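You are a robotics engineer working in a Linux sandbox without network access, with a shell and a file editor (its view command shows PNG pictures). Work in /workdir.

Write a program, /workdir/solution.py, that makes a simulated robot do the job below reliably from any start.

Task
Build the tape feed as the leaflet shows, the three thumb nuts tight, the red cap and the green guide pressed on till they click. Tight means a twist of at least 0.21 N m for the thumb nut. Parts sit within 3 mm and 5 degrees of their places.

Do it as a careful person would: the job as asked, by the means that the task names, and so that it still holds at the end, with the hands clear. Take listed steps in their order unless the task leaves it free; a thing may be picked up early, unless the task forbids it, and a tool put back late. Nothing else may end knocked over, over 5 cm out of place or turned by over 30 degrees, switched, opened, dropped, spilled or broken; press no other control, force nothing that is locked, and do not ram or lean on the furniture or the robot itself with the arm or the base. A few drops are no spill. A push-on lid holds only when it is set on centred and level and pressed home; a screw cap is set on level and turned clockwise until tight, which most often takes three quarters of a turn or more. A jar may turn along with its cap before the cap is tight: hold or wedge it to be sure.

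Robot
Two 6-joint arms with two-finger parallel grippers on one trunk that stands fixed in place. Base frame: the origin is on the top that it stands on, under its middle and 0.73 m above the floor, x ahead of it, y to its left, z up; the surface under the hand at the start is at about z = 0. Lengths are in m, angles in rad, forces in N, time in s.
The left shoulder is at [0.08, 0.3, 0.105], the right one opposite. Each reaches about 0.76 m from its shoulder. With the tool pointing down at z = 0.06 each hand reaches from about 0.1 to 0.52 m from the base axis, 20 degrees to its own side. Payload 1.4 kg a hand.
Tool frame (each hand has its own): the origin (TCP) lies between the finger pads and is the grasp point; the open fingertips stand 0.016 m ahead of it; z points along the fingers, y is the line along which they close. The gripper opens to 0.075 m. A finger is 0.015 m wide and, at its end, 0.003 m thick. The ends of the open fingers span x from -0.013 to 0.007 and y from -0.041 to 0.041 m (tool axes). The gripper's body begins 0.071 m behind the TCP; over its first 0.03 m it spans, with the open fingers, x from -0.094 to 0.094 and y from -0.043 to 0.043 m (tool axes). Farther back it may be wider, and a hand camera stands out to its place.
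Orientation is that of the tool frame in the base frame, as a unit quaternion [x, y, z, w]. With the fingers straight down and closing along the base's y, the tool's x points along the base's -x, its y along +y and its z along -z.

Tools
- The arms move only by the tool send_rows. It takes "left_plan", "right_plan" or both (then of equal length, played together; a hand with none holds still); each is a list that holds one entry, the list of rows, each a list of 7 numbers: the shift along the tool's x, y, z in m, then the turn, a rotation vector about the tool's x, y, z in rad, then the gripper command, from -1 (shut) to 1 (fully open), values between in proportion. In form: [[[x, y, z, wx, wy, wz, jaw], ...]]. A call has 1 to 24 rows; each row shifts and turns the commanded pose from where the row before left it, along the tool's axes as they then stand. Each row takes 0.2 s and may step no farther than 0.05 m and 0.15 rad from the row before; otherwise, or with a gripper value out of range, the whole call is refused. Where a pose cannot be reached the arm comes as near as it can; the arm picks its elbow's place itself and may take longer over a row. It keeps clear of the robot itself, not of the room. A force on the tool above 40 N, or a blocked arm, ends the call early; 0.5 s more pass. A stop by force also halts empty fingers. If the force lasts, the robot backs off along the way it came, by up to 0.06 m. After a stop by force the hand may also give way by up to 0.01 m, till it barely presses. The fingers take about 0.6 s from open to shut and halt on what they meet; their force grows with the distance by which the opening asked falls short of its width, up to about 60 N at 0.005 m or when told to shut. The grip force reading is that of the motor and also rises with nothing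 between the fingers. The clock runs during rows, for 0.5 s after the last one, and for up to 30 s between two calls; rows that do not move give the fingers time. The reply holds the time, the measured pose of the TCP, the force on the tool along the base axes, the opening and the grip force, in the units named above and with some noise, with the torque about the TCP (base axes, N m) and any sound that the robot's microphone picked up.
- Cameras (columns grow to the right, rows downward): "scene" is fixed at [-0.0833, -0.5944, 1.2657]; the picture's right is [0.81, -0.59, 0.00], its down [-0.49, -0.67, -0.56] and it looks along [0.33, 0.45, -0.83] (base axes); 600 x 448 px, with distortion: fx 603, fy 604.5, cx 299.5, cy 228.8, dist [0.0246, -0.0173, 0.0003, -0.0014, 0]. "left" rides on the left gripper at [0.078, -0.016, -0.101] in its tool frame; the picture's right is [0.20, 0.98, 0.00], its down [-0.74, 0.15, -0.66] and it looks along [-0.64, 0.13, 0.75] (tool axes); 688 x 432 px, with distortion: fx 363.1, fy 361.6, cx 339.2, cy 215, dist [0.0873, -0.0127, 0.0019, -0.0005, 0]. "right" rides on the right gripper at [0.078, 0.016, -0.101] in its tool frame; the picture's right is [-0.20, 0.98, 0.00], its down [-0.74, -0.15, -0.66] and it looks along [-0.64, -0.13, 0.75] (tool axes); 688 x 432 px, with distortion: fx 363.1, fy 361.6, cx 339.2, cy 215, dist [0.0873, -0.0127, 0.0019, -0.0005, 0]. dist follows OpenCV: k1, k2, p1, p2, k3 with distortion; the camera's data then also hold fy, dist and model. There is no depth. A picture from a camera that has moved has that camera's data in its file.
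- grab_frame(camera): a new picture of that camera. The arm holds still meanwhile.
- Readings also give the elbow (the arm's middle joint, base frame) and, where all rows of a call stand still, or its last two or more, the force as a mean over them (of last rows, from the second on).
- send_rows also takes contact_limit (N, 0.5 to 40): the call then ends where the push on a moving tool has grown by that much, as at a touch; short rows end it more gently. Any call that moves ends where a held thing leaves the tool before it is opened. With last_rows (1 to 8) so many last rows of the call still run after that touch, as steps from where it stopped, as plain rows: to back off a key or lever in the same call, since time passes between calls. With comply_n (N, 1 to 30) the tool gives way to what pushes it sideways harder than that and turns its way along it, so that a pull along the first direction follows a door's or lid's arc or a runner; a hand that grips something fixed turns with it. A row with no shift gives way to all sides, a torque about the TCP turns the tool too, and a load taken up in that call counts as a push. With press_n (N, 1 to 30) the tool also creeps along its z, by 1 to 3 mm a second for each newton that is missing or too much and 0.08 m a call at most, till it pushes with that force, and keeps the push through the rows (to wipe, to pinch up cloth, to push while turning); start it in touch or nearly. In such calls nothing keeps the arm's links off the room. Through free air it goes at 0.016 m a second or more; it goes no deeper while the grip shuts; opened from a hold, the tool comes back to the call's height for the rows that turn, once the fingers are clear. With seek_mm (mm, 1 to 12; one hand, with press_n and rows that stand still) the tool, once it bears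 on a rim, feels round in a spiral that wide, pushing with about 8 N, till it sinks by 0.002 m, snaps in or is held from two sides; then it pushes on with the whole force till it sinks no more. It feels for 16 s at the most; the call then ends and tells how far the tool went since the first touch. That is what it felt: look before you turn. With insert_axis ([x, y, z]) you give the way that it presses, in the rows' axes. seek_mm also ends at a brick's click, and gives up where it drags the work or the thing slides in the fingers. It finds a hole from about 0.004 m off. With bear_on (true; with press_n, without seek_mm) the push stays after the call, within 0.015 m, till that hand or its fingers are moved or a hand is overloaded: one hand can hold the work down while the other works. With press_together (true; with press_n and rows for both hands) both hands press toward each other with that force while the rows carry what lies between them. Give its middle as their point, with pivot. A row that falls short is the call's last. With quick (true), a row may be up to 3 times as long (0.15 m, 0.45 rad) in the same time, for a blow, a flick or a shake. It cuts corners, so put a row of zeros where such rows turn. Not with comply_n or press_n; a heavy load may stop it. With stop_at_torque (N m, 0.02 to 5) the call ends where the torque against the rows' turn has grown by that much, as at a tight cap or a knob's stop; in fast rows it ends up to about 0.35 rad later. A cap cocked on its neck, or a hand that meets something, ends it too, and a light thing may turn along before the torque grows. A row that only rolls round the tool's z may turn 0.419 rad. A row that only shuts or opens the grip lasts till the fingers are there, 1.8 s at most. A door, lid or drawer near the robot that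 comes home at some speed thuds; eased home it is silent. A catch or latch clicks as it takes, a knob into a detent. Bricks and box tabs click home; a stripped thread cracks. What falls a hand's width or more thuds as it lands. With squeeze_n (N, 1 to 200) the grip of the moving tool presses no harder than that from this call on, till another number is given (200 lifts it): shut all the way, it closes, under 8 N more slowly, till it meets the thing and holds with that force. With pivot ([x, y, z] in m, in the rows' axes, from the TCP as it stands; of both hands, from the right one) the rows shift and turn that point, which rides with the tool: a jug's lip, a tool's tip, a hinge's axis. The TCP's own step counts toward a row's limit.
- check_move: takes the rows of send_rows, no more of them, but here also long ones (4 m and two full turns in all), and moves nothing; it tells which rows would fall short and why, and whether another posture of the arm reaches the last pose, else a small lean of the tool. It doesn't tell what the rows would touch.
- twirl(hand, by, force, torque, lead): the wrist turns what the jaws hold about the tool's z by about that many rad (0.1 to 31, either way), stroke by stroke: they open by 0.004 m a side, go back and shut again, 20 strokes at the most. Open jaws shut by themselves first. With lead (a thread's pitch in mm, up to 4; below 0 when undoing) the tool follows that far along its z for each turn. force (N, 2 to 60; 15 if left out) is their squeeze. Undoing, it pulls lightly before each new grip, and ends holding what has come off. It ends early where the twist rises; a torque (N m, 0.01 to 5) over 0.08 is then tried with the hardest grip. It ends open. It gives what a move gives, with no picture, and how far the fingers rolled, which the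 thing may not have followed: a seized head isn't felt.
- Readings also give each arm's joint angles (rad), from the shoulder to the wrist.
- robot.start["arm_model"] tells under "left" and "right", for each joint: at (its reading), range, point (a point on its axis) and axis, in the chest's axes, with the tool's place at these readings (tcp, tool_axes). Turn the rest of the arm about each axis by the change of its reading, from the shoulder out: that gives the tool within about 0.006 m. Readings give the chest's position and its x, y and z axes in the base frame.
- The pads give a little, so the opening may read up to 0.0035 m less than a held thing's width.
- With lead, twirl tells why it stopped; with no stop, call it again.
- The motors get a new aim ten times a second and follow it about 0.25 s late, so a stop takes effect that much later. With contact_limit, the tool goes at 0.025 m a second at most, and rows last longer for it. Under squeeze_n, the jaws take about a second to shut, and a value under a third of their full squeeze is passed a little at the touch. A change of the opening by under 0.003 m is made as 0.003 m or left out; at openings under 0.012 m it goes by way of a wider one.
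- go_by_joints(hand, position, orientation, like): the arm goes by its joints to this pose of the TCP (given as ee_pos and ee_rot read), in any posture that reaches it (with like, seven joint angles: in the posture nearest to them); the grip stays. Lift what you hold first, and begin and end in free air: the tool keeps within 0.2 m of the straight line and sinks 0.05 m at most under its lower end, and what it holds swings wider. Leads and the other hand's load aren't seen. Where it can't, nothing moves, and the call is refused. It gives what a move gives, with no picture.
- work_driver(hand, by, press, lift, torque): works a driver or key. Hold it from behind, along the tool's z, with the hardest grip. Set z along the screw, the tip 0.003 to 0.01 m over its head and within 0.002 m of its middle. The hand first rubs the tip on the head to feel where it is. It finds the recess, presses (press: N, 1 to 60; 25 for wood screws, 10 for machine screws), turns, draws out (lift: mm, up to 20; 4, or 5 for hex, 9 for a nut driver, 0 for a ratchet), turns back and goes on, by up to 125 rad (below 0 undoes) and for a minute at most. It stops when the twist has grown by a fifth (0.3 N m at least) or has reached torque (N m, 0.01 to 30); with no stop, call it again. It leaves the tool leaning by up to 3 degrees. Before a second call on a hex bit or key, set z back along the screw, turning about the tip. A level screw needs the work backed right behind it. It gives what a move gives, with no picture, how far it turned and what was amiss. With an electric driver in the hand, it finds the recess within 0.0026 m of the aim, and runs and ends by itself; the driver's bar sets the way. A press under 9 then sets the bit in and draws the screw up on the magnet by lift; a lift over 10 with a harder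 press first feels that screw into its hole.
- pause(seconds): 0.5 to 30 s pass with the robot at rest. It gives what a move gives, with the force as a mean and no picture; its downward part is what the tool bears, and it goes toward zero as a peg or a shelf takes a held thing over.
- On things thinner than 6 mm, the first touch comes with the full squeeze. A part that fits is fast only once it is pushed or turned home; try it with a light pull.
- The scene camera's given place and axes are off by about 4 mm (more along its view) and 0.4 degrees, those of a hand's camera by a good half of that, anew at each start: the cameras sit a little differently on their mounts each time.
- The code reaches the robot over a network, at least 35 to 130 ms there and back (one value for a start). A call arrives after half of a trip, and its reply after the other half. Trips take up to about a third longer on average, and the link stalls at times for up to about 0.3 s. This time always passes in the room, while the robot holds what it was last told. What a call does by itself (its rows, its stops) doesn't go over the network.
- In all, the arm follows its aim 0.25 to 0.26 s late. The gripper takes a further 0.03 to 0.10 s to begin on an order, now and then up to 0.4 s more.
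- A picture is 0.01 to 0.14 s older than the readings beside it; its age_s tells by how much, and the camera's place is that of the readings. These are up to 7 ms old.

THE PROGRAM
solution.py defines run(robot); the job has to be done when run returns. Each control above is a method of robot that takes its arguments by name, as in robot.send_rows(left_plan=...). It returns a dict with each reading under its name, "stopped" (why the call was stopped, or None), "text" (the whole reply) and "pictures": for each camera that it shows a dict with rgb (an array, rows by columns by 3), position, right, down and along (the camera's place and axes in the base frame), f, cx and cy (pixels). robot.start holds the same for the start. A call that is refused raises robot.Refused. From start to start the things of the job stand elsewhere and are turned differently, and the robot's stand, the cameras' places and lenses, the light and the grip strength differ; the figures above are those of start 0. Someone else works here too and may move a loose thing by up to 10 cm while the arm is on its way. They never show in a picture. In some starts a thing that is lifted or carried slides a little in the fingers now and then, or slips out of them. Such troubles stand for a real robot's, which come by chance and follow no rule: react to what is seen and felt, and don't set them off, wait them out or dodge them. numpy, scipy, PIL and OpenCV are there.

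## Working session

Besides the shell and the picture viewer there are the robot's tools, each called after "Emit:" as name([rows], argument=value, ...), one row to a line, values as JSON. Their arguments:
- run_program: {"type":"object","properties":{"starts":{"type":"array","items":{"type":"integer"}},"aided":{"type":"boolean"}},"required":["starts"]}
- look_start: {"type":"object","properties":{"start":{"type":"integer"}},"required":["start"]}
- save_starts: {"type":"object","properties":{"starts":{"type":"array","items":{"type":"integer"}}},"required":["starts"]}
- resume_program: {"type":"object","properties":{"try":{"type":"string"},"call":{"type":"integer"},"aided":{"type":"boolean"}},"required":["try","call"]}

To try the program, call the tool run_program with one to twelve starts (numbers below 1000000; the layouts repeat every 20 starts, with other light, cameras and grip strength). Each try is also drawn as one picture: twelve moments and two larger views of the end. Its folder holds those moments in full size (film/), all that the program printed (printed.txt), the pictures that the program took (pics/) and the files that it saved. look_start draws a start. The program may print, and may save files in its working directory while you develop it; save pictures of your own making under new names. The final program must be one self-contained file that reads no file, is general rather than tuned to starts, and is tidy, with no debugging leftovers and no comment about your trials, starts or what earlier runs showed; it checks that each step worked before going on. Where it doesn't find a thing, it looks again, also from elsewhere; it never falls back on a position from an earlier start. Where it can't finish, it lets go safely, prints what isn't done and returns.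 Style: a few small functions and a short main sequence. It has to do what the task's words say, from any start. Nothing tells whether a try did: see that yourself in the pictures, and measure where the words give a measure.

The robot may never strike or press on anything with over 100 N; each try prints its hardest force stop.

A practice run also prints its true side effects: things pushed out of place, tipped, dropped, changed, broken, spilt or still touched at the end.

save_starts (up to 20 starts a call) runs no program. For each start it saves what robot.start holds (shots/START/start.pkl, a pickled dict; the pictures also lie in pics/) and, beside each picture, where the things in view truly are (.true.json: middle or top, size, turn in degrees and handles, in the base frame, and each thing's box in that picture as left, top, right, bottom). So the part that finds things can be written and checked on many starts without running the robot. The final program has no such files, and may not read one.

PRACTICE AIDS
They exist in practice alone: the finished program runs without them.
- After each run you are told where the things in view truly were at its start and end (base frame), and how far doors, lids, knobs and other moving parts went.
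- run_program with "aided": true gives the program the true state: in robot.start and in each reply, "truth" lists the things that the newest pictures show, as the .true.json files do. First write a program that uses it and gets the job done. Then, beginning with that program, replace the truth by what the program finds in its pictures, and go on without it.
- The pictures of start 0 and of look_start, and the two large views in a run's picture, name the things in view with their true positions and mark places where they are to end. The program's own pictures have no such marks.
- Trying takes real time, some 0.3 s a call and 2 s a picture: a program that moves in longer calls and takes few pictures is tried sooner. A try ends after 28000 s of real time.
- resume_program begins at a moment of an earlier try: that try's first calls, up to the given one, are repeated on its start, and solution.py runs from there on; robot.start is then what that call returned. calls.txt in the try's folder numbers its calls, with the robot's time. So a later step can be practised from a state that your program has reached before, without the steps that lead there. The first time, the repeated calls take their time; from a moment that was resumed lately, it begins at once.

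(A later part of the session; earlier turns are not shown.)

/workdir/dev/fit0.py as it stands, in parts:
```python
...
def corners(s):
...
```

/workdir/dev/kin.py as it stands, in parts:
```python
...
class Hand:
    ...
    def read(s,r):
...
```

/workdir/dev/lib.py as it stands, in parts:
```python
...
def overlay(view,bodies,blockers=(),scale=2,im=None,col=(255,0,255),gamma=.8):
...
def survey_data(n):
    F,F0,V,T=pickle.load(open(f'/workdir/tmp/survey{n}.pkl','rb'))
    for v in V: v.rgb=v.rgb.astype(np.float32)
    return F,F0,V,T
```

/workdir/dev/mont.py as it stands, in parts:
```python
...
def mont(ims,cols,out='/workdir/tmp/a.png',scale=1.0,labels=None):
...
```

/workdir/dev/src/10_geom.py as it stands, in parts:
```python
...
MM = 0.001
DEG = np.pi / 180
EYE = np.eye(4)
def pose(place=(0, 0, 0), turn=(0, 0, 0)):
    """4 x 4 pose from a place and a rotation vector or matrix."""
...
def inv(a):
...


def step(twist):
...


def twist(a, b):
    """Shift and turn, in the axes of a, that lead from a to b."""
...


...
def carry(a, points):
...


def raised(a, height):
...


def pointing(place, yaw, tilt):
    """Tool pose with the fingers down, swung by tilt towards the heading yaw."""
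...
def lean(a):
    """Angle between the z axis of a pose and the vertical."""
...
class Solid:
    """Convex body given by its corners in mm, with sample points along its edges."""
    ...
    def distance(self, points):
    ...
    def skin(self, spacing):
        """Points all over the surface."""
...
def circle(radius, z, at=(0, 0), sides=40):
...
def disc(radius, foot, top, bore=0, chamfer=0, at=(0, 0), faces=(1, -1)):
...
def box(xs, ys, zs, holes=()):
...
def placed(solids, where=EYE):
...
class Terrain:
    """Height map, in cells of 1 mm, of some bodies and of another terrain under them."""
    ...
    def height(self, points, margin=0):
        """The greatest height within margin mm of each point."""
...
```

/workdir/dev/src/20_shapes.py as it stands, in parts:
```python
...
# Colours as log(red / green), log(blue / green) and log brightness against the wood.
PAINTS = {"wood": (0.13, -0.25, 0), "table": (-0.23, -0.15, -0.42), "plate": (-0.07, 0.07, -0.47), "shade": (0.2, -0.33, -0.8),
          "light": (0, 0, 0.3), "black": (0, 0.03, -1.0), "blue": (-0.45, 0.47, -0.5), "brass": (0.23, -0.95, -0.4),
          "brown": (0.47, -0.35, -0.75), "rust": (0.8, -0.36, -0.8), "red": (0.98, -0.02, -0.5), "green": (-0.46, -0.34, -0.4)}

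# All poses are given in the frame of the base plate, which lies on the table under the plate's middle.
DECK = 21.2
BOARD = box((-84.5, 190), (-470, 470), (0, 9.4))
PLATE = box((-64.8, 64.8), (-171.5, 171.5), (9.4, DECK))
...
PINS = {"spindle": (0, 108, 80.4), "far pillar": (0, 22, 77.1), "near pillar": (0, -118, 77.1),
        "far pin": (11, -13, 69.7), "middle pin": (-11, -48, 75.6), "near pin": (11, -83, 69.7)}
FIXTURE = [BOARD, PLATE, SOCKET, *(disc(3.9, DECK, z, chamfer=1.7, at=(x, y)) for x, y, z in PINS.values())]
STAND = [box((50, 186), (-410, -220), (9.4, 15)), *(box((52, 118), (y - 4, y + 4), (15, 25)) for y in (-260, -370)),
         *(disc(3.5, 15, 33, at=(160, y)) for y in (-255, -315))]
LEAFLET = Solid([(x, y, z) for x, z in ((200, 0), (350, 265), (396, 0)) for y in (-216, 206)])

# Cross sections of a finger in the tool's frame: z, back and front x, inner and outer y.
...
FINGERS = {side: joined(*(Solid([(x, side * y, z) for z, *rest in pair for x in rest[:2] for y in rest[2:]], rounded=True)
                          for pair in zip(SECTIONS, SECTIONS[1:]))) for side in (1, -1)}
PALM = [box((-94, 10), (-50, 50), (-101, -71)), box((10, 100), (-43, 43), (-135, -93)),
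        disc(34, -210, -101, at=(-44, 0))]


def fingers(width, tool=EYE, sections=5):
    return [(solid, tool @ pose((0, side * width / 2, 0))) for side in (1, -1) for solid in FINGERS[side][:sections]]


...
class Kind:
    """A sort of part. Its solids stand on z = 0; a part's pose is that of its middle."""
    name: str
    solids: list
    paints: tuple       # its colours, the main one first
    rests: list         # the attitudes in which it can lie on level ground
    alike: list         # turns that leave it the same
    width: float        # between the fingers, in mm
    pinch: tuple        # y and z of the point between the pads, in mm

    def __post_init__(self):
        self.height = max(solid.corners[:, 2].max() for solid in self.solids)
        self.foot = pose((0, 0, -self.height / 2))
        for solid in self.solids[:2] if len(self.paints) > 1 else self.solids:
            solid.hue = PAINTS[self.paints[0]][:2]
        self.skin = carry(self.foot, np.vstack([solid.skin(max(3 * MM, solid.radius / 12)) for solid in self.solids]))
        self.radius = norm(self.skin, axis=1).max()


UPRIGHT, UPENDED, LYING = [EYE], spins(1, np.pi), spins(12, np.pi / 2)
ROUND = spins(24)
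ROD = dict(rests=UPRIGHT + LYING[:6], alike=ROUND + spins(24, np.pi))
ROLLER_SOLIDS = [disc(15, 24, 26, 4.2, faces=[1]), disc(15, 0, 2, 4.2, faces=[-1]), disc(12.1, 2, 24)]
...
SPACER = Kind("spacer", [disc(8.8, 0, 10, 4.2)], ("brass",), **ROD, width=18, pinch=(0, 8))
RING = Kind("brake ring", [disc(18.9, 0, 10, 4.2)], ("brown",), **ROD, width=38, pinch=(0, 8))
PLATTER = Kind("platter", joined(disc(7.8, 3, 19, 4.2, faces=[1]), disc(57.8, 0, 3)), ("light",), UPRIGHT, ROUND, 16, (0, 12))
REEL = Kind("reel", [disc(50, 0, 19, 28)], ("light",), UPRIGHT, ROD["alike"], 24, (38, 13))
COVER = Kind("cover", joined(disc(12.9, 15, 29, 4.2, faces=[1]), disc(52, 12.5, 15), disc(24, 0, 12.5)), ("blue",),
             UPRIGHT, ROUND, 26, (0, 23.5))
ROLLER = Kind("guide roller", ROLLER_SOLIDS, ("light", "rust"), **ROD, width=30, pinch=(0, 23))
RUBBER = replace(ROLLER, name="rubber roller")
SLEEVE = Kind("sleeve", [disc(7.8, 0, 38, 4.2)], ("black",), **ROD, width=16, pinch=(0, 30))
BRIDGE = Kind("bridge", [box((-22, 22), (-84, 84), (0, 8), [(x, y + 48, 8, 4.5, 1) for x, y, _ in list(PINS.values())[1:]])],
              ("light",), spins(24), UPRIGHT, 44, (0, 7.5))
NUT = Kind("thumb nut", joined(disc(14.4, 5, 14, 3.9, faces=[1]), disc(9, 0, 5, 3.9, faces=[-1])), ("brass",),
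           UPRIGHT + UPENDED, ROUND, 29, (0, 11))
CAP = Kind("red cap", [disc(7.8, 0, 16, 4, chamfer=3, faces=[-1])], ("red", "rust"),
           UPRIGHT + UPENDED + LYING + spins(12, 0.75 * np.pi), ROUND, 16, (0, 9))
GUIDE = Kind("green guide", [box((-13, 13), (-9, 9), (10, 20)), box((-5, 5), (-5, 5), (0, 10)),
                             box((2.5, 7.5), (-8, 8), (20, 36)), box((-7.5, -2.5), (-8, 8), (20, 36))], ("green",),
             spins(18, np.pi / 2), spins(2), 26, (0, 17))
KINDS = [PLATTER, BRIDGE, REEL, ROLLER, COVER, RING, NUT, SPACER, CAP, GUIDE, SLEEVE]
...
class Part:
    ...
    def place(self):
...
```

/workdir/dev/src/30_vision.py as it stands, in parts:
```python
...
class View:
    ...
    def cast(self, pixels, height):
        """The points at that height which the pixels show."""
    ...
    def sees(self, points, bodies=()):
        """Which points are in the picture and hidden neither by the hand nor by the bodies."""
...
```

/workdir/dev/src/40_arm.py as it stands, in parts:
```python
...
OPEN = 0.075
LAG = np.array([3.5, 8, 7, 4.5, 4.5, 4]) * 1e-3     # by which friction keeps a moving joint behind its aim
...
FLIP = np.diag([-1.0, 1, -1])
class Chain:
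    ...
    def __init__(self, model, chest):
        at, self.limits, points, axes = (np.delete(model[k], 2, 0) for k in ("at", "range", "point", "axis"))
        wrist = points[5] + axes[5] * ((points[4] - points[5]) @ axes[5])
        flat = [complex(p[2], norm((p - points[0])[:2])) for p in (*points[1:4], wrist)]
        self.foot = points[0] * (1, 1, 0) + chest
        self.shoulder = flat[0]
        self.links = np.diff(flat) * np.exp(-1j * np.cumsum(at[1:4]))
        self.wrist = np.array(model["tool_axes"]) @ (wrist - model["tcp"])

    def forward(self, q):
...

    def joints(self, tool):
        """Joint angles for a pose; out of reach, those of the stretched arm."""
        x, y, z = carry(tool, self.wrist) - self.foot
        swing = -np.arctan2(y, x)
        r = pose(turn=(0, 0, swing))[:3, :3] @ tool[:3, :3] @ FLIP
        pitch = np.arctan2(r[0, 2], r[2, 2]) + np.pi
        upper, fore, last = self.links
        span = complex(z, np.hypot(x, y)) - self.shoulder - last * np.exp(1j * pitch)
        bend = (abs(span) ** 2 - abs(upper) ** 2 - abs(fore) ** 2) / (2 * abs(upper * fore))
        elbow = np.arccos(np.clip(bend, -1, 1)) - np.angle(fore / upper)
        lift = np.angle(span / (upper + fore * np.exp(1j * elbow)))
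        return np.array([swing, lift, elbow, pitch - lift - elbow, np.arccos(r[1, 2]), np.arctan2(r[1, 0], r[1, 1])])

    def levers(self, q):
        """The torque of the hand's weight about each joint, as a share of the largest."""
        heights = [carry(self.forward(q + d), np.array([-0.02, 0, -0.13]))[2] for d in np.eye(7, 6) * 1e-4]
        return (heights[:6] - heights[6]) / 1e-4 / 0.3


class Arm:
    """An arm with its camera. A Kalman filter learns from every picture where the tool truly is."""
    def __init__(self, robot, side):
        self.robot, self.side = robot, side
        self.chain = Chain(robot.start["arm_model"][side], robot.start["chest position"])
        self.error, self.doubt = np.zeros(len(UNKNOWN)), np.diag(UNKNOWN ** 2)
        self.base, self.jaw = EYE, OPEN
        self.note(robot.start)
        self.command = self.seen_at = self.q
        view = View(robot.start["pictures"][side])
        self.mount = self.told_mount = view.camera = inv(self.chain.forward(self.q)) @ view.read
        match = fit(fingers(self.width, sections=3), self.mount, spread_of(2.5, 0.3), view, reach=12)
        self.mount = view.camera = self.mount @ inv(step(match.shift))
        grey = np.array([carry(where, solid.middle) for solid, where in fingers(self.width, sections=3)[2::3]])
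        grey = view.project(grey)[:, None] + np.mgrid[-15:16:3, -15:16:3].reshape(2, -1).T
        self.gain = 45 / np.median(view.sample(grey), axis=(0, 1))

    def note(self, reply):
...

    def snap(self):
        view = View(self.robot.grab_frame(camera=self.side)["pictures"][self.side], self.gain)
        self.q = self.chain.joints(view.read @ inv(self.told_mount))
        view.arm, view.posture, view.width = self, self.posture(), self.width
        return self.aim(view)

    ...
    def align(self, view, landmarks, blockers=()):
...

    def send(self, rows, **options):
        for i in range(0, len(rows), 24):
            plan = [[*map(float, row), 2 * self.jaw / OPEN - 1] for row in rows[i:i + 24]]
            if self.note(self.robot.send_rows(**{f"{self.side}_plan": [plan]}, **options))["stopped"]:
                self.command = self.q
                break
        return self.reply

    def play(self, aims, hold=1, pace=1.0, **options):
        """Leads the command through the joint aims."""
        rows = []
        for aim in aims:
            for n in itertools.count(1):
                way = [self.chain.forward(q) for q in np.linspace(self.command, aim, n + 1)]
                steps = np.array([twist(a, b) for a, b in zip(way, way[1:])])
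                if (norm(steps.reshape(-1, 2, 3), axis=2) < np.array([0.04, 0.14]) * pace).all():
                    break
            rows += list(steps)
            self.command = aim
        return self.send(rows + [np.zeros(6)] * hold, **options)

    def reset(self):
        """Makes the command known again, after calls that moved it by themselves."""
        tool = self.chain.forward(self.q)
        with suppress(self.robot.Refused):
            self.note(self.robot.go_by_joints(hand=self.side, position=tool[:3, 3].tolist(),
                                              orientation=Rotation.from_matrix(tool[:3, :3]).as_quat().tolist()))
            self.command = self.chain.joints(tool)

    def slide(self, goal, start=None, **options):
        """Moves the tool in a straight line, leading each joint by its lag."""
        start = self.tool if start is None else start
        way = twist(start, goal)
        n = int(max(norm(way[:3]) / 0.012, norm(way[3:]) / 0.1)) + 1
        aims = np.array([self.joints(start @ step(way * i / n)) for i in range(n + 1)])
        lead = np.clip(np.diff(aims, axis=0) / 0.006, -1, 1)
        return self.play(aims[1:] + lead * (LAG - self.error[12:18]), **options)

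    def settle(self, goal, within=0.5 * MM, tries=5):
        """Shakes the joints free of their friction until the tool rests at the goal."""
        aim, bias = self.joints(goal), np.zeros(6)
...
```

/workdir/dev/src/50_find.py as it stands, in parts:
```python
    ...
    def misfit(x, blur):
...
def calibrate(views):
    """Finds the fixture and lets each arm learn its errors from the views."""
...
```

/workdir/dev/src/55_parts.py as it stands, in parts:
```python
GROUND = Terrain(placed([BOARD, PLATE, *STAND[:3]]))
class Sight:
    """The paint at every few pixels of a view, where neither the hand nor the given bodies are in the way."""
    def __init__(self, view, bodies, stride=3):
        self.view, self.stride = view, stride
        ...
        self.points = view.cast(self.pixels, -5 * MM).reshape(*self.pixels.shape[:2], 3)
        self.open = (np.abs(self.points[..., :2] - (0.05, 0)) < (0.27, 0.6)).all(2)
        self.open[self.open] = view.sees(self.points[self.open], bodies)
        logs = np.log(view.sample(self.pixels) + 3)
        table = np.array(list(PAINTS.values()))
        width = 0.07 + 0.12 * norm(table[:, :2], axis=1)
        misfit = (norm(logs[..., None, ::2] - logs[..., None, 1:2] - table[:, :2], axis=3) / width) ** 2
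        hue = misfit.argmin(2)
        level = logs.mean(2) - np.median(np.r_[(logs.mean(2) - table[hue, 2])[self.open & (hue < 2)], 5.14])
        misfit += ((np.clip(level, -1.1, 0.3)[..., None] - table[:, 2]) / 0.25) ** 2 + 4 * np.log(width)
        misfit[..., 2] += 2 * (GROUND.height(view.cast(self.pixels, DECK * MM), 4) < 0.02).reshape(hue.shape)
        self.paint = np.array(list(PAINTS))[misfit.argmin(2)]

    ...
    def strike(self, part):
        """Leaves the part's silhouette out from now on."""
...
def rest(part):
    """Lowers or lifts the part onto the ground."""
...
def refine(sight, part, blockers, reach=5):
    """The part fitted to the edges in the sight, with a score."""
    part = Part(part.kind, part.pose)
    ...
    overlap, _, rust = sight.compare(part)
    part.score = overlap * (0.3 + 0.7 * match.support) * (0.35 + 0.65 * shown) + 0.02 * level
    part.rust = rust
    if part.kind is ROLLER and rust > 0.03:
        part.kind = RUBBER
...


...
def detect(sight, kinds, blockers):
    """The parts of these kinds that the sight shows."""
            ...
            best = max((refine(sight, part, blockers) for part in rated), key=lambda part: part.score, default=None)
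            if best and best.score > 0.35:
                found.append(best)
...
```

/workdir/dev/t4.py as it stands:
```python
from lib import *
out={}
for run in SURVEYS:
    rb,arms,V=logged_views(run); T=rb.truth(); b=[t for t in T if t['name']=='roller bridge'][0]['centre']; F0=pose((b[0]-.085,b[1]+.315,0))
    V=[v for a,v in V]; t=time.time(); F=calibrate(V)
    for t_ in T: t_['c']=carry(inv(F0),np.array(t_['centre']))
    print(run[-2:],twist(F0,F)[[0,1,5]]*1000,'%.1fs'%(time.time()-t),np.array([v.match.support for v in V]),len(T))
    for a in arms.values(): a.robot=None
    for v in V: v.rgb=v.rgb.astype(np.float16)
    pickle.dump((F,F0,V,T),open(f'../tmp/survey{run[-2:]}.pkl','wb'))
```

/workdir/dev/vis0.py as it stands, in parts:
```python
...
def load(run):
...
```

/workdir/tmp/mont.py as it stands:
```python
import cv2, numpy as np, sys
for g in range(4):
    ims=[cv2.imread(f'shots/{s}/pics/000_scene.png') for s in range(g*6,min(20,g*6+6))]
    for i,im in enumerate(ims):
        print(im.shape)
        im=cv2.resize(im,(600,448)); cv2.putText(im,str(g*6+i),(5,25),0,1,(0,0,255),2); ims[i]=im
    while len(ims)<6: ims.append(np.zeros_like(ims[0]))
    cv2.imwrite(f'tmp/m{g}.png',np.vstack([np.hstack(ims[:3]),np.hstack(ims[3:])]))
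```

View /workdir/tmp/a.png

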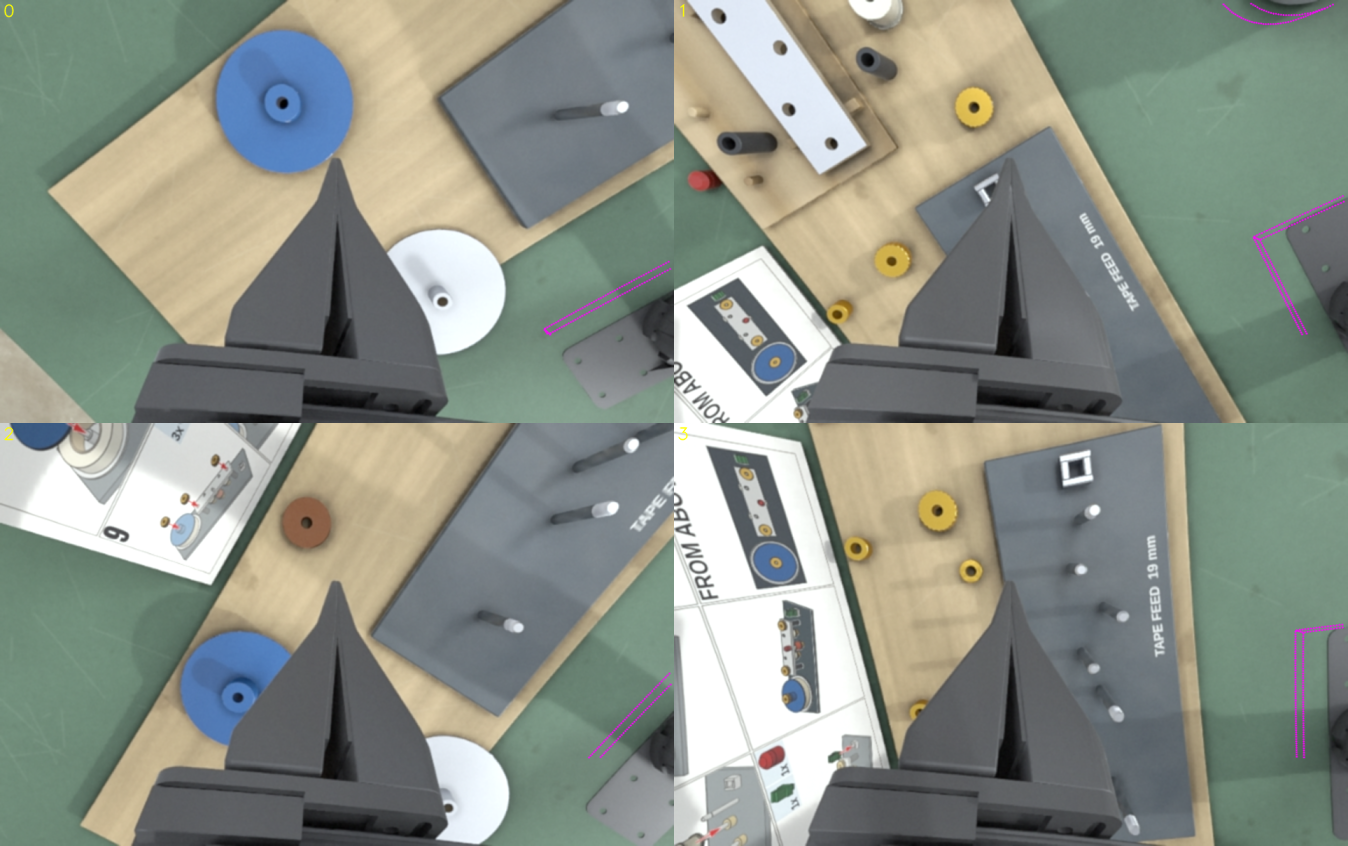

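```bash
cd /workdir/dev; python3 - <<'E'
p='src/40_arm.py'; s=open(p).read()
a=s.index('    def joints(self, tool):\n        """Joint angles for a pose'); b=s.index('    def levers')
s=s[:a]+'''    def joints(self, tool):
        """Joint angles for one pose or many; out of reach, those of the stretched arm."""
        x, y, z = (tool[..., :3, :3] @ self.wrist + tool[..., :3, 3] - self.foot).T
        swing = -np.arctan2(y, x)
        rows = (tool[..., :3, :3] @ FLIP).T
        level = (rows[:, 0] + 1j * rows[:, 1]) * np.exp(1j * swing)
        pitch = np.arctan2(level[2].real, rows[2, 2]) + np.pi
        upper, fore, last = self.links
        span = z + 1j * np.hypot(x, y) - self.shoulder - last * np.exp(1j * pitch)
        bend = (abs(span) ** 2 - abs(upper) ** 2 - abs(fore) ** 2) / (2 * abs(upper * fore))
        elbow = np.arccos(np.clip(bend, -1, 1)) - np.angle(fore / upper)
        lift = np.angle(span / (upper + fore * np.exp(1j * elbow)))
        return np.array([swing, lift, elbow, pitch - lift - elbow, np.arccos(np.clip(level[2].imag, -1, 1)),
                         np.arctan2(level[0].imag, level[1].imag)]).T

    def slack(self, q):
        return np.minimum(q - self.limits[:, 0], self.limits[:, 1] - q).min(-1)

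'''+s[b:]
s=s.replace('''        self.wrist = np.array(model''','''        self.limits += (0.025, -0.025)
        self.limits[2, 0] = 0.3 - np.angle(self.links[1] / self.links[0])
        self.wrist = np.array(model''')
a=s.index('    def joints(self, tool):\n        """The joint readings at'); b=s.index('    def snap')
s=s[:a]+'''    def rough_joints(self, tools):
        error = self.error
        tools = inv(self.base @ step(error[18:24])) @ tools @ inv(step(error[24:30] + error[30:]))
        return self.chain.joints(tools) - error[:6]

    def joints(self, tool):
        """The joint readings at which the tool truly has that pose, or comes near it."""
        q = self.rough_joints(tool)
        return np.clip(q - self.error[6:12] * self.chain.levers(q), *self.chain.limits.T)

'''+s[b:]
a=s.index('    def send(')
s=s[:a]+'''    def send(self, rows, **options):
        for i in range(0, len(rows), 24):
            plan = [[*map(float, row), 2 * self.jaw / OPEN - 1] for row in rows[i:i + 24]]
            reply = self.note(self.robot.send_rows(**{f"{self.side}_plan": [plan]}, **options))
            if reply["stopped"] or "press_n" in options or any("out of reach" in key for key in reply):
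                self.command, self.astray = self.q, True
                break
        return self.reply

    def play(self, aims, hold=2, pace=1.0, **options):
        """Leads the command through the joint aims."""
        rows = []
        for aim in aims:
            for n in itertools.count(1):
                way = [self.chain.forward(q) for q in np.linspace(self.command, aim, n + 1)]
                steps = np.array([twist(a, b) for a, b in zip(way, way[1:])])
                if (norm(steps.reshape(-1, 2, 3), axis=2) < np.array([0.04, 0.14]) * pace).all():
                    break
            rows += list(steps)
            self.command = aim
        return self.send(rows + [np.zeros(6)] * hold, **options)

    def reset(self):
        """Makes the command known again, after calls that moved it by themselves."""
        tool = self.chain.forward(self.q)
        with suppress(self.robot.Refused):
            self.note(self.robot.go_by_joints(hand=self.side, position=tool[:3, 3].tolist(),
                                              orientation=Rotation.from_matrix(tool[:3, :3]).as_quat().tolist(),
                                              like=self.reply[f"{self.side}_joint angles"]))
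            self.command, self.astray = self.chain.joints(tool), False

    def slide(self, goal, start=None, **options):
        """Moves the tool in a straight line, leading each joint by its lag."""
        start = self.tool if start is None else start
        way = twist(start, goal)
        n = int(max(norm(way[:3]) / 0.012, norm(way[3:]) / 0.1)) + 1
        aims = np.array([self.joints(start @ step(way * i / n)) for i in range(n + 1)])
        lead = np.clip(np.diff(aims, axis=0) / 0.006, -1, 1)
        return self.play(aims[1:] + self.bias + lead * (LAG - self.error[12:18]), **options)

    def settle(self, goal, within=0.5 * MM, tries=5):
        """Shakes the joints free of their friction until the tool rests at the goal."""
        aim = self.joints(goal)
        for _ in range(tries):
            if norm((goal - self.tool)[:3, 3] * (1, 1, 0.35)) < within:
                break
            self.play([aim + self.bias + 2 * LAG * s for s in (1, -0.85, 0.7, -0.55, 0.4, -0.2, 0)])
            self.bias = self.bias + 0.5 * (aim - self.q)

    def grip(self, width, **options):
        self.jaw = min(width, OPEN)
        return self.send([np.zeros(6)] * 2, **options)
'''
s=s.replace("self.base, self.jaw = EYE, OPEN","self.base, self.jaw, self.bias, self.astray = EYE, OPEN, np.zeros(6), True")
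s=s.replace('''        self.note(robot.start)
''','''        self.note(robot.start)
''')
open(p,'w').write(s)

p='src/20_shapes.py'; s=open(p).read()
s=s.replace('''LEAFLET = Solid([(x, y, z) for x, z in ((200, 0), (350, 265), (396, 0)) for y in (-216, 206)])
''','''LEAFLET = Solid([(x, y, z) for x, z in ((197, 0), (350, 272), (400, 0)) for y in (-221, 211)])
# In the robot's own frame: the camera's pole and the feet of the arms.
FEET = [disc(55, 0, 500), *(solid for y in (-300, 300) for solid in
                            (box((20, 92), (y - 105, y + 105), (0, 8)), disc(45, 0, 120, at=(60, y))))]
''')
s=s.replace('''        disc(34, -210, -101, at=(-44, 0))]
''','''        disc(34, -210, -101, at=(-44, 0))]
WRIST = box((-140, -44), (-32, 32), (-200, -132))       # the motor there does not roll with the hand
''')
s=s.replace('''    pinch: tuple        # y and z of the point between the pads, in mm''','''    pinch: tuple        # x and z of the point between the pads, which close along x, in mm''')
s=s.replace('''        self.radius = norm(self.skin, axis=1).max()
''','''        self.radius = norm(self.skin, axis=1).max()
        self.alike = np.array(self.alike)
        pinch = np.array([self.pinch[0], 0, self.pinch[1]]) * MM
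        self.grasps = {(side, n): self.foot @ pointing(pinch, side * np.pi / 2, n * 11.5 * DEG) @ inv(PAD)
                       for side in ((1, -1) if pinch[0] or len(self.alike) == 1 else (1,)) for n in range(-13, 14)}
''')
s=s.replace('''def fingers(''','''PAD = pose((0, 0, 0.01))


def fingers(''').replace("\n\n\nPAD =","\nPAD =")
open(p,'w').write(s)

p='src/55_parts.py'; s=open(p).read()
s=s.replace("< (0.27, 0.6)).all(2)","< (0.28, 0.6)).all(2)")
s=s.replace("rust > 0.03","rust > 0.006").replace("+ 0.02 * level","+ 0.04 * level").replace("best.score > 0.35","best.score > 0.5")
open(p,'w').write(s)
E
cat > src/60_bench.py <<'E'


# ---------------------------------------------------------------- what is where

TIPS = np.vstack([solid.skin(3 * MM) for solid in FINGERS[1][:2]])
SHANKS = np.vstack([solid.skin(6 * MM) for solid in FINGERS[1][2:]])
BODY = np.vstack([solid.skin(12 * MM) for solid in PALM])
MOTOR = WRIST.skin(12 * MM)


def headroom(terrain, tool, roll, opening, wide=0):
    """How far a hand may sink before it comes too close to the terrain."""
    def both(points):
        points = points + (0, opening / 2, 0)
        return np.vstack([points, points * (1, -1, 1)])

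    motor = pose((-0.044, 0, 0), (0, 0, roll)) @ pose((0.044, 0, 0))
    groups = ((both(TIPS), 2, 1.5), (both(SHANKS), 4, 2), (BODY, 9, 5), (carry(motor, MOTOR), 9, 5))
    return min(terrain.headroom(carry(tool, points), margin + wide) - gap * MM for points, margin, gap in groups)


def bodies_of(parts):
    return [body for part in parts for body in part.bodies]


def same_place(one, two):
    """Whether two sightings cannot be of different parts."""
    return any(solid.distance(carry(inv(where), a.place[None]) * (1, 1, 0) + (0, 0, solid.middle[2]))[0] < 4 * MM
               for a, b in ((one, two), (two, one)) for solid, where in b.bodies) and norm(one.place - two.place) < 0.09


class Bench:
    """The arms, the parts that lie about, and those that are built in."""

    def __init__(self, robot):
        self.arms = [Arm(robot, "left"), Arm(robot, "right")]
        self.loose, self.built = [], []
        for arm in self.arms:
            arm.jaw = 0
            arm.reset()
            arm.play([arm.overview(30), arm.overview(70)])
        views = [arm.snap() for arm in self.arms for _ in arm.sweep()]
        self.fixed = placed([LEAFLET]) + placed(FEET, inv(calibrate(views)))
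        self.ground = Terrain(placed(FIXTURE + STAND) + self.fixed)
        self.working = self.arms[-1]
        for view in views:
            self.review(view.arm.aim(view))

    def terrain(self, without=None):
        return Terrain(bodies_of(part for part in self.loose + self.built if part is not without), self.ground)

    def look(self, arm, held=()):
        """Takes a picture, from which the arm learns where it is and the bench where the parts are."""
        view = arm.snap()
        arm.align(view, placed(FIXTURE) + bodies_of(self.built), self.fixed + bodies_of([*self.loose, *held]))
        return view

    def review(self, view):
        known = self.fixed + placed(FIXTURE[2:]) + bodies_of(self.built)
        sight, kept = Sight(view, known), []
        for part in sorted(self.loose, key=lambda part: -part.kind.radius):
            others = known + bodies_of(other for other in self.loose if other is not part)
            if view.sees(carry(part.pose, part.kind.skin[::5]), others).mean() > 0.4:
                fresh = refine(sight, part, others)
                if fresh.iou < 0.35:
                    continue
                part.score *= 0.9
                if fresh.iou * fresh.support < 0.7:
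                    kept += [part, fresh]
                    continue
                part.pose, part.kind, part.score = fresh.pose, fresh.kind, max(part.score, fresh.score)
            kept.append(part)
            if part.score > 0.7:
                sight.strike(part)
        self.loose = []
        for part in sorted(kept + detect(sight, KINDS, known), key=lambda part: -part.score):
            twin = next((other for other in self.loose if same_place(part, other)), None)
            if not twin:
                self.loose.append(part)
            elif (twin.kind, part.kind) == (ROLLER, RUBBER):
                twin.kind = RUBBER
E
python3 - <<'E'
p='/workdir/dev/src/40_arm.py'; s=open(p).read()
s+='''
    def overview(self, swing, stretch=0.0):
        """Joint angles at which the camera looks down from high up, the arm swung outward by some degrees."""
        s = 1 if self.side == "left" else -1
        return np.array([-s * swing * DEG, 0.12 + stretch, 1.62 - stretch, 1.3 - stretch / 2, np.pi / 2 - 0.5 * s, 1.42 * s])

    def sweep(self, stretch=0.0):
        """Stops at postures from which the camera sees this arm's half of the table, then parks."""
        for swing in np.arange(92 if self.side == "left" else 50, -35, -21):
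            self.play([self.overview(swing, stretch)])
            yield
        self.play([self.overview(70)])
'''
open(p,'w').write(s)
E
cat > src/70_plan.py <<'E'


# ---------------------------------------------------------------- planning

ROOMY, TIGHT, LET_GO = 16 * MM, 10 * MM, 7 * MM         # by how much the jaws are wider than the part


@dataclass
class Seat:
    """Where a part is to be put. From that far above, its pin or socket guides it."""
    kind: Kind
    pose: np.ndarray
    depth: float = 0


@dataclass
class Stance:
    cost: float
    grasp: np.ndarray       # the tool's pose in the part's frame
    lift: float             # by how much the hand has to stay higher than that
    opening: float


@dataclass
class Move:
    cost: float
    arm: Arm
    part: Part
    pick: Stance
    seat: Seat
    put: Stance


def stance(arm, terrain, thing, grasp, rise, lift_cost, most_lift, openings):
    """The easiest of the like ways to hold a part or a seat's part by that grasp, or None."""
    grasps = thing.kind.alike @ grasp
    tools = thing.pose @ grasps
    q = arm.rough_joints(tools)
    slack = np.minimum(arm.chain.slack(q), arm.chain.slack(arm.rough_joints(raised(tools, rise))) + 0.05)
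    leans = np.arccos(np.clip(-tools[:, 2, 2], -1, 1))
    costs = np.clip(1 - slack / 0.3, 0, 1) ** 2 + leans ** 2 + 3 * np.abs(tools[:, 2, 1]) + 0.1 * np.abs(q - arm.q).max(1)
    costs[(slack < 0.06) | (leans > 64 * DEG)] = np.inf
    best = None
    for i in np.argsort(costs):
        if costs[i] >= (best.cost if best else np.inf):
            break
        for more, wide, extra in openings:
            opening = thing.kind.width * MM + more
            lift = max(0, -headroom(terrain, tools[i], q[i, 5], opening, wide))
            cost = costs[i] + extra + lift * lift_cost
            if lift <= most_lift and cost < (best.cost if best else np.inf):
                best = Stance(cost, grasps[i], lift, opening)
            if not lift:
                break
    return best


def pick_stance(arm, terrain, part, grasp):
    return stance(arm, terrain, part, grasp, 0.03, 150, 3.5 * MM, [(ROOMY, 2, 0), (ROOMY, 0, 0.4), (TIGHT, 0, 1)])


def put_stance(arm, terrain, seat, grasp):
    most = max(seat.depth - 12 * MM, 1 * MM if seat.depth else 4 * MM)
    return stance(arm, terrain, seat, grasp, seat.depth + 0.012, 40, most, [(LET_GO, 1, 0), (LET_GO, 0, 0.3)])


def spare_seats(terrain, part, near):
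    """Free, level places to set the part down, in each attitude; the best come first."""
    spots = np.mgrid[-170:171:20, -440:441:20, 0:1].reshape(3, -1).T * MM
    rings = spots[:, None] + np.vstack([circle(r, 0, sides=24) for r in np.arange(0, part.kind.radius + 0.06, 0.008)])
    heights, radii = terrain.height(rings, 4), norm(rings[0] - spots[0], axis=1)
    uneven = (np.abs(heights - heights[:, :1]) > MM) & (radii < part.kind.radius + 8 * MM)
    free = np.where(heights > heights[:, :1] + 0.012, radii, 1).min(1) - part.kind.radius
    merit = np.minimum(free, 0.05) - 0.3 * norm(spots[:, :2] - near[:2], axis=1)
    chosen = []
    for i in np.argsort(-merit):
        if len(chosen) < 10 and heights[i, 0] < 0.012 and not uneven[i].any() and all(norm(spots[i] - s) > 0.05 for s in chosen):
            chosen.append(spots[i])
    turns = [turn for turn in part.kind.rests if turn[2, 2] > -0.1]
    return [Seat(part.kind, rest(Part(part.kind, pose(spot) @ turn)).pose)
            for upright in (True, False) for spot in chosen for turn in turns if (turn[2, 2] > 0.9) == upright]


def plan(bench, part, seat):
    """The move that takes the part to its seat, or else to a spare one from where it can go on."""
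    full, empty, grasps = bench.terrain(), bench.terrain(part), part.kind.grasps
    keys = [(arm, side, n) for arm in bench.arms for side, n in grasps]
    picks = {key: pick_stance(key[0], full, part, grasps[key[1:]]) for key in keys}
    puts = {key: put_stance(key[0], empty, seat, grasps[key[1:]]) for key in keys
            if abs(key[2]) < (1 if part.kind is NUT else 7)}

    def cheapest(part, goal, options):
        moves = [Move(pick.cost + put.cost + 0.04 * n * n, arm, part, pick, goal, put)
                 for (arm, _, n), pick, put in options if pick and put]
        return min(moves, key=lambda move: move.cost, default=None)

    def set_down(spare, arm, side, n):
        """A part that is let go with a small lean rights itself."""
        for off in (0, -1, 1):
            if put := (side, n + off) in grasps and put_stance(arm, empty, spare, grasps[side, n + off]):
                return replace(put, cost=put.cost + 0.7 * abs(off), lift=max(put.lift, 0.2 * part.kind.radius * abs(off)))

    best = cheapest(part, seat, ((key, picks[key], put) for key, put in puts.items()))
    between = np.mean([carry(arm.base, arm.chain.foot + (0.2, 0, 0)) for arm in bench.arms], axis=0)
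    for spare in spare_seats(empty, part, between) if not best or best.cost > 4 else ():
        onward = cheapest(part, seat, ((key, pick_stance(key[0], empty, spare, grasps[key[1:]]), put)
                                       for key, put in puts.items() if put))
        ahead = 2.5 + (onward.cost if onward else 20 + 3 * lean(spare.pose))
        if not best or ahead < best.cost:
            first = cheapest(part, spare, ((key, pick, set_down(spare, *key)) for key, pick in picks.items() if pick))
            if first and (not best or first.cost + ahead < best.cost):
                best = replace(first, cost=first.cost + ahead)
    return best
E
cat > src/90_main.py <<'E'


# ---------------------------------------------------------------- the job


def on(pin, kind, foot):
    x, y, top = PINS[pin]
    return Seat(kind, pose(np.array([x, y, foot]) * MM) @ inv(kind.foot), (top - foot) * MM)


ROLLER_PINS, PILLARS = ("far pin", "middle pin", "near pin"), ("far pillar", "near pillar")
LEAFLET_STEPS = [
    [*(on(pin, SPACER, DECK) for pin in ROLLER_PINS), on("spindle", RING, DECK)],
    [on("spindle", PLATTER, DECK + 10)],
    [on("spindle", REEL, DECK + 13)],
    [on("spindle", COVER, DECK + 20)],
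    [on("middle pin", RUBBER, DECK + 10), on("far pin", ROLLER, DECK + 10), on("near pin", ROLLER, DECK + 10)],
    [on(pin, SLEEVE, DECK) for pin in PILLARS],
    [Seat(BRIDGE, pose((0, -0.048, (DECK + 42) * MM)), (PINS["far pillar"][2] - DECK - 38) * MM)],
    [on("spindle", NUT, DECK + 49), *(on(pin, NUT, DECK + 46) for pin in PILLARS)],
    [Seat(GUIDE, pose((0, -0.152, (DECK + 19.5) * MM)), 10 * MM), on("middle pin", CAP, DECK + 46)],
]
E
cat > t12.py <<'E'
from lib import *
L=pickle.load(open('../tmp/layouts.pkl','rb')); K={k.name:k for k in KINDS+[RUBBER]}
def mk(n):
    F,F0,V,T=survey_data(n); b=Bench.__new__(Bench); b.arms=list(dict.fromkeys(v.arm for v in V)); b.built=[]; b.loose=[]
    b.fixed=placed([LEAFLET])+placed(FEET,inv(F)); b.ground=Terrain(placed(FIXTURE+STAND)+b.fixed)
    for v in V: b.review(v.arm.aim(v))
    for a in b.arms: a.q=a.overview(60)
    return b,T
if __name__=='__main__':
  for n in map(int,sys.argv[1:]):
    t0=time.time(); b,T=mk(n); pickle.dump([(p.kind.name,p.pose,p.score) for p in b.loose],open(f'../tmp/loose{n}.pkl','wb'))
    from collections import Counter
    want=Counter(s.kind.name for st in LEAFLET_STEPS for s in st); got=Counter(p.kind.name for p in b.loose)
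    print(n,'%.0fs'%(time.time()-t0),'missing',dict(want-got),'extra',[(p.kind.name,round(p.score,2),(p.place*1000).round()) for p in b.loose if p.kind.name in got-want],'low',[(p.kind.name,round(float(p.score),2)) for p in b.loose if p.score<.6],flush=True)
E
python3 - <<'E'
p='/workdir/dev/lib.py'; s=open(p).read()
s=s.replace("    for v in V: v.rgb=v.rgb.astype(np.float32)\n","    for v in V: v.rgb=v.rgb.astype(np.float32)\n")
open(p,'w').write(s)
E
export OMP_NUM_THREADS=1 OPENBLAS_NUM_THREADS=1; python3 t4.py >/dev/null; python3 t12.py $(seq 20 29) & python3 t12.py $(seq 30 39); wait
```

```text
30 7s missing {} extra [] low []
20 9s missing {} extra [] low []
31 7s missing {} extra [] low []
21 8s missing {} extra [] low []
32 9s missing {} extra [] low []
22 7s missing {} extra [] low []
33 7s missing {} extra [] low []
23 9s missing {'reel': 1, 'thumb nut': 1} extra [] low []
34 8s missing {'rubber roller': 1} extra [('guide roller', np.float64(0.86), array([  -0., -240.,   22.])), ('guide roller', np.float64(0.83), array([  72., -464.,   22.])), ('guide roller', np.float64(0.83), array([ -17., -320.,   22.]))] low []
24 7s missing {'green guide': 1} extra [] low []
35 8s missing {} extra [] low []
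25 9s missing {'guide roller': 1} extra [] low []
36 7s missing {} extra [] low [('reel', 0.59)]
26 7s missing {'green guide': 1} extra [] low []
37 8s missing {} extra [] low []
27 7s missing {} extra [] low []
38 8s missing {} extra [('sleeve', np.float64(0.85), array([ 160., -327.,   34.])), ('sleeve', np.float64(0.8), array([ -57., -328.,   28.])), ('sleeve', np.float64(0.51), array([ 172., -334.,   34.]))] low [('sleeve', 0.51)]
28 7s missing {'guide roller': 1} extra [] low []
39 7s missing {'green guide': 1} extra [] low []
29 8s missing {'guide roller': 1} extra [] low []
```

```bash
cd /workdir/dev; python3 - <<'E'
p='src/60_bench.py'; s=open(p).read()
a=s.index('    return any(solid.distance(carry(inv(where), a.place'); b=s.index('class Bench')
s=s[:a]+'''    return any(solid.distance(carry(inv(where), a.place[None]))[0] < 0.45 * min(a.kind.height, a.kind.width * MM)
               for a, b in ((one, two), (two, one)) for solid, where in b.bodies)


'''+s[b:]
open(p,'w').write(s)
E
cat > t13.py <<'E'
from lib import *
n=int(sys.argv[1]); name=sys.argv[2]
F,F0,V,T=survey_data(n); b=Bench.__new__(Bench); b.arms=list(dict.fromkeys(v.arm for v in V)); b.built=[]; b.loose=[]
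b.fixed=placed([LEAFLET])+placed(FEET,inv(F))
for i,v in enumerate(V):
    b.review(v.arm.aim(v)); print(i,[(p.kind.name,round(float(p.score),2),(p.place*1000).round().tolist(),round(lean(p.pose)/DEG)) for p in b.loose if name in p.kind.name]) if i>4 else 0
mont([overlay(v,bodies_of(b.loose),scale=1)[:350] for v in V[7:11]],2,out=f'../tmp/b{n}.png')
E
for a in "24 guide" "26 green" "39 green" "25 roller" "28 roller"; do python3 t13.py $a; done; cd ../tmp; python3 ../dev/mont.py 2 0.65 b24.png b26.png b39.png b25.png b28.png
```

```text
5 []
6 []
7 [('guide roller', 0.62, [1.0, -460.0, 22.0], 0)]
8 [('guide roller', 0.87, [1.0, -460.0, 22.0], 0), ('green guide', 0.79, [72.0, -452.0, 18.0], 90)]
9 [('guide roller', 0.87, [1.0, -460.0, 22.0], 0), ('green guide', 0.79, [72.0, -452.0, 18.0], 90), ('guide roller', 0.78, [-62.0, -311.0, 22.0], 0)]
10 [('guide roller', 0.89, [-62.0, -311.0, 22.0], 0), ('guide roller', 0.87, [1.0, -460.0, 22.0], 0), ('green guide', 0.79, [72.0, -452.0, 18.0], 90)]
11 [('guide roller', 0.89, [-62.0, -311.0, 22.0], 0), ('guide roller', 0.87, [1.0, -460.0, 22.0], 0), ('green guide', 0.79, [72.0, -452.0, 18.0], 90)]
5 []
6 []
7 []
8 []
9 [('green guide', 0.66, [-22.0, -344.0, 18.0], 90)]
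10 [('green guide', 0.66, [-22.0, -346.0, 18.0], 90)]
11 [('green guide', 0.66, [-22.0, -346.0, 18.0], 90)]
5 []
6 []
7 []
8 [('green guide', 0.83, [67.0, -468.0, 18.0], 90)]
9 [('green guide', 0.83, [67.0, -468.0, 18.0], 90)]
10 [('green guide', 0.83, [67.0, -468.0, 18.0], 90)]
11 [('green guide', 0.83, [67.0, -468.0, 18.0], 90)]
5 []
6 []
7 []
8 []
9 [('rubber roller', 0.73, [-65.0, -258.0, 22.0], 0)]
10 [('rubber roller', 0.79, [-65.0, -258.0, 22.0], 0), ('guide roller', 0.75, [-74.0, -201.0, 22.0], 0)]
11 [('guide roller', 0.87, [-74.0, -201.0, 22.0], 0), ('rubber roller', 0.77, [-65.0, -258.0, 22.0], 0)]
5 []
6 []
7 []
8 []
9 [('guide roller', 0.86, [26.0, -256.0, 22.0], 0), ('rubber roller', 0.77, [-45.0, -275.0, 22.0], 0)]
10 [('guide roller', 0.88, [26.0, -256.0, 22.0], 0), ('rubber roller', 0.81, [-45.0, -275.0, 22.0], 0)]
11 [('guide roller', 0.88, [26.0, -256.0, 22.0], 0), ('rubber roller', 0.73, [-45.0, -275.0, 22.0], 0)]
```

View /workdir/tmp/a.png

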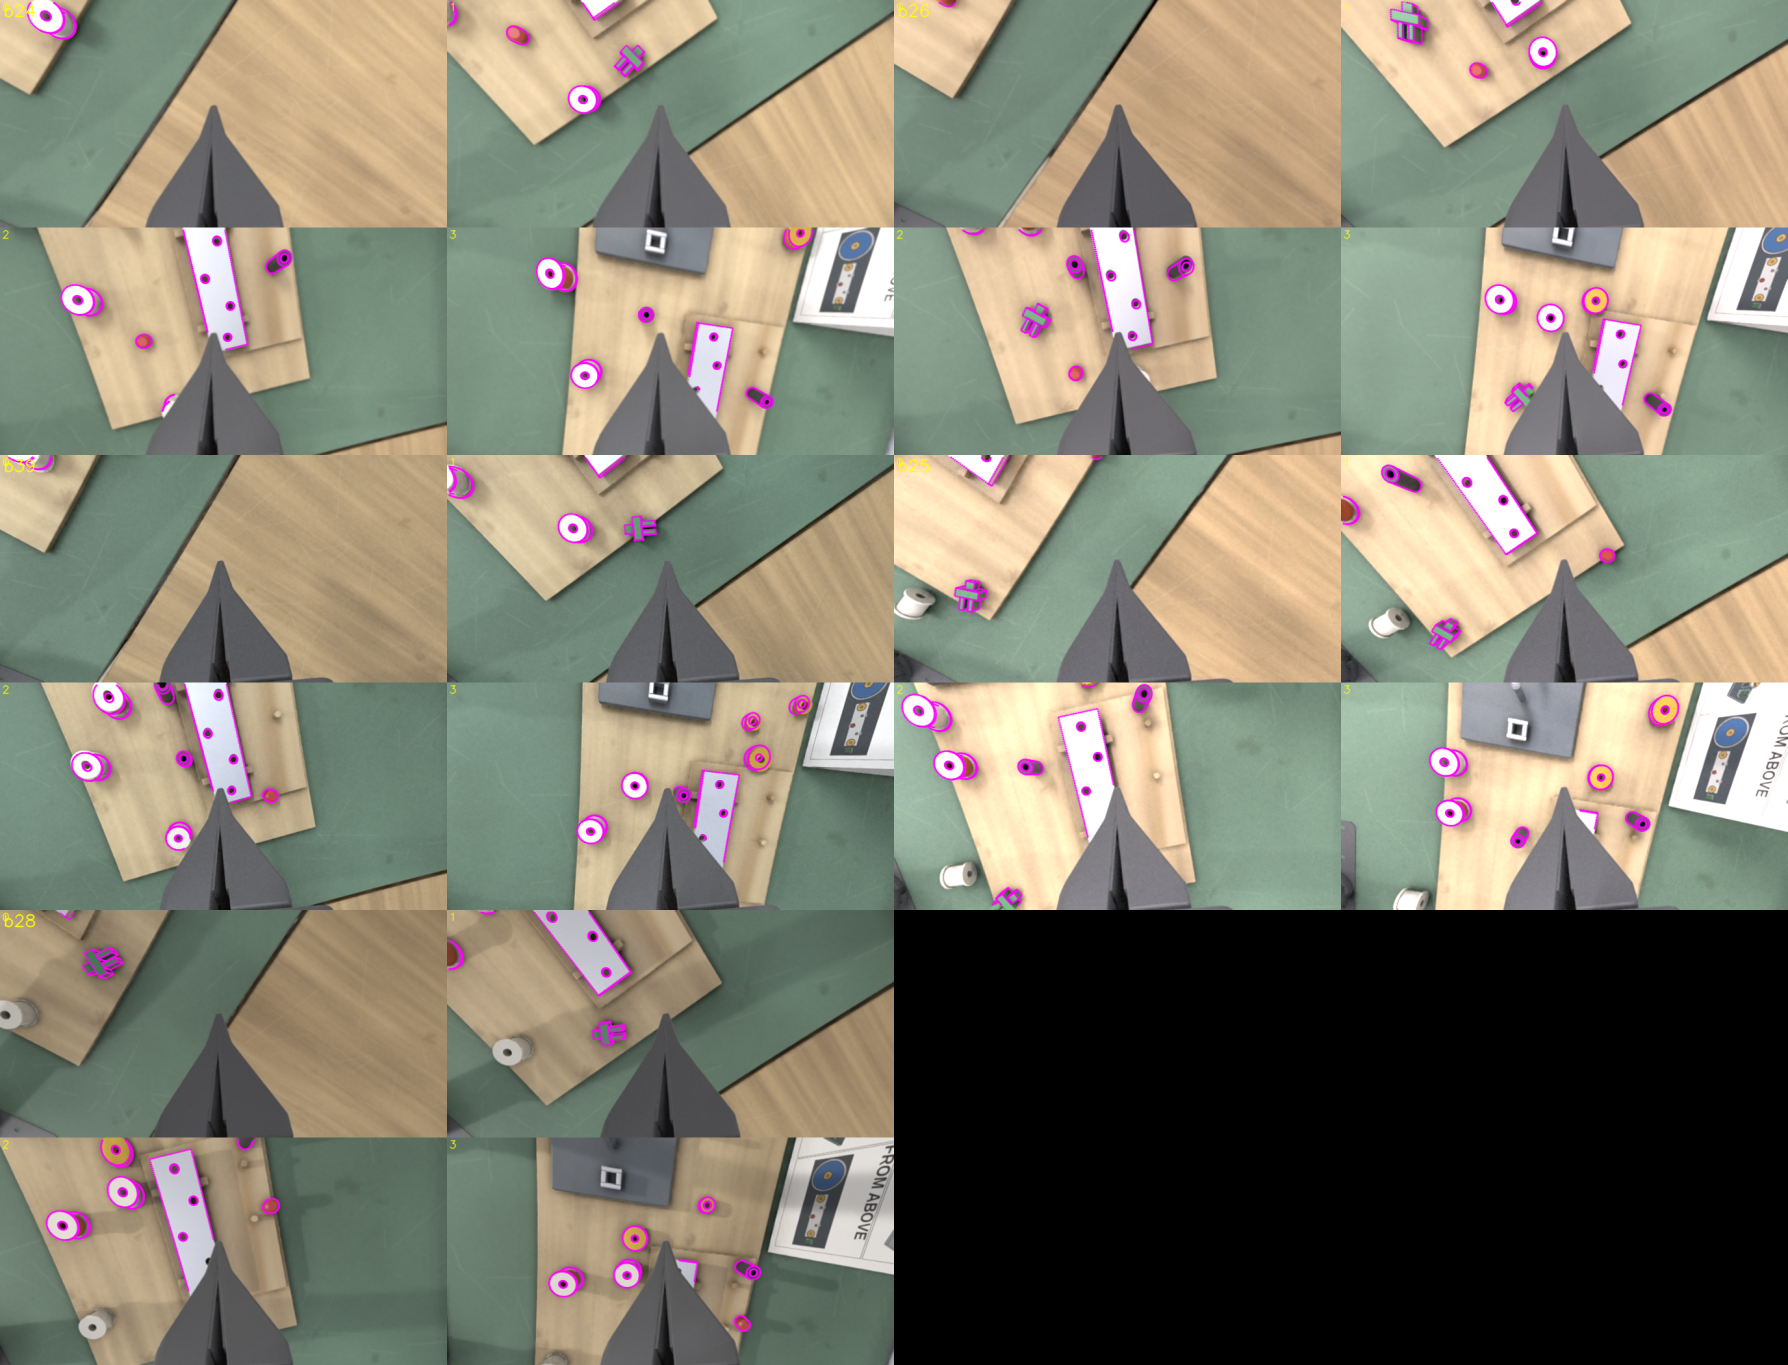

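```bash
cd /workdir/dev; python3 - <<'E'
p='src/20_shapes.py'; s=open(p).read()
a=s.index('PAINTS = {'); b=s.index('# All poses')
s=s[:a]+'''PAINTS = {"wood": (0.13, -0.25, 0), "table": (-0.23, -0.15, -0.42), "plate": (-0.07, 0.07, -0.47),
          "light": (0, 0, 0.3), "black": (0, 0.03, -1.0), "blue": (-0.45, 0.47, -0.5), "brass": (0.23, -0.95, -0.4),
          "brown": (0.47, -0.35, -0.75), "rust": (0.8, -0.36, -0.8), "red": (0.98, -0.02, -0.5), "green": (-0.46, -0.34, -0.4)}
SHADED = {"wood": (0.19, -0.33, -0.7), "table": (-0.26, -0.18, -0.9), "light": (0, -0.06, -0.2)}

'''+s[b:]
open(p,'w').write(s)
p='src/55_parts.py'; s=open(p).read()
s=s.replace("table = np.array(list(PAINTS.values()))","table = np.array([*PAINTS.values(), *SHADED.values()])")
s=s.replace("hue = misfit.argmin(2)","hue = misfit[..., :len(PAINTS)].argmin(2)")
s=s.replace("np.array(list(PAINTS))[misfit","np.array([*PAINTS, *SHADED])[misfit")
s=s.replace('''        misfit[..., 2] += 2 * (GROUND.height(view.cast(self.pixels, DECK * MM), 4) < 0.02).reshape(hue.shape)
''','''        on_plate = (np.abs(view.cast(self.pixels, 0.016)[:, :2]) < PLATE.corners.max(0)[:2] + 4 * MM).all(1).reshape(hue.shape)
        misfit[~on_plate, 2] += 9
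        misfit[on_plate, -1] += 2
''')
open(p,'w').write(s)
E
export OMP_NUM_THREADS=1 OPENBLAS_NUM_THREADS=1; python3 t12.py $(seq 20 29) & python3 t12.py $(seq 30 39); wait
```

```text
20 6s missing {} extra [] low []
30 7s missing {} extra [] low []
21 6s missing {} extra [] low []
31 7s missing {} extra [] low []
22 8s missing {} extra [] low []
32 6s missing {} extra [] low []
23 7s missing {'thumb nut': 1} extra [] low [('reel', 0.52)]
33 7s missing {} extra [] low [('green guide', 0.58)]
24 6s missing {} extra [] low []
34 10s missing {'rubber roller': 1} extra [('guide roller', np.float64(0.94), array([ -17., -320.,   22.])), ('guide roller', np.float64(0.93), array([  -0., -240.,   22.])), ('guide roller', np.float64(0.9), array([  72., -464.,   22.]))] low []
25 6s missing {} extra [] low []
26 5s missing {} extra [] low []
35 7s missing {} extra [] low []
27 6s missing {} extra [] low []
36 7s missing {} extra [] low [('green guide', 0.57)]
37 6s missing {} extra [] low []
28 10s missing {} extra [] low []
38 8s missing {} extra [] low []
29 8s missing {} extra [] low []
39 5s missing {} extra [] low []
```

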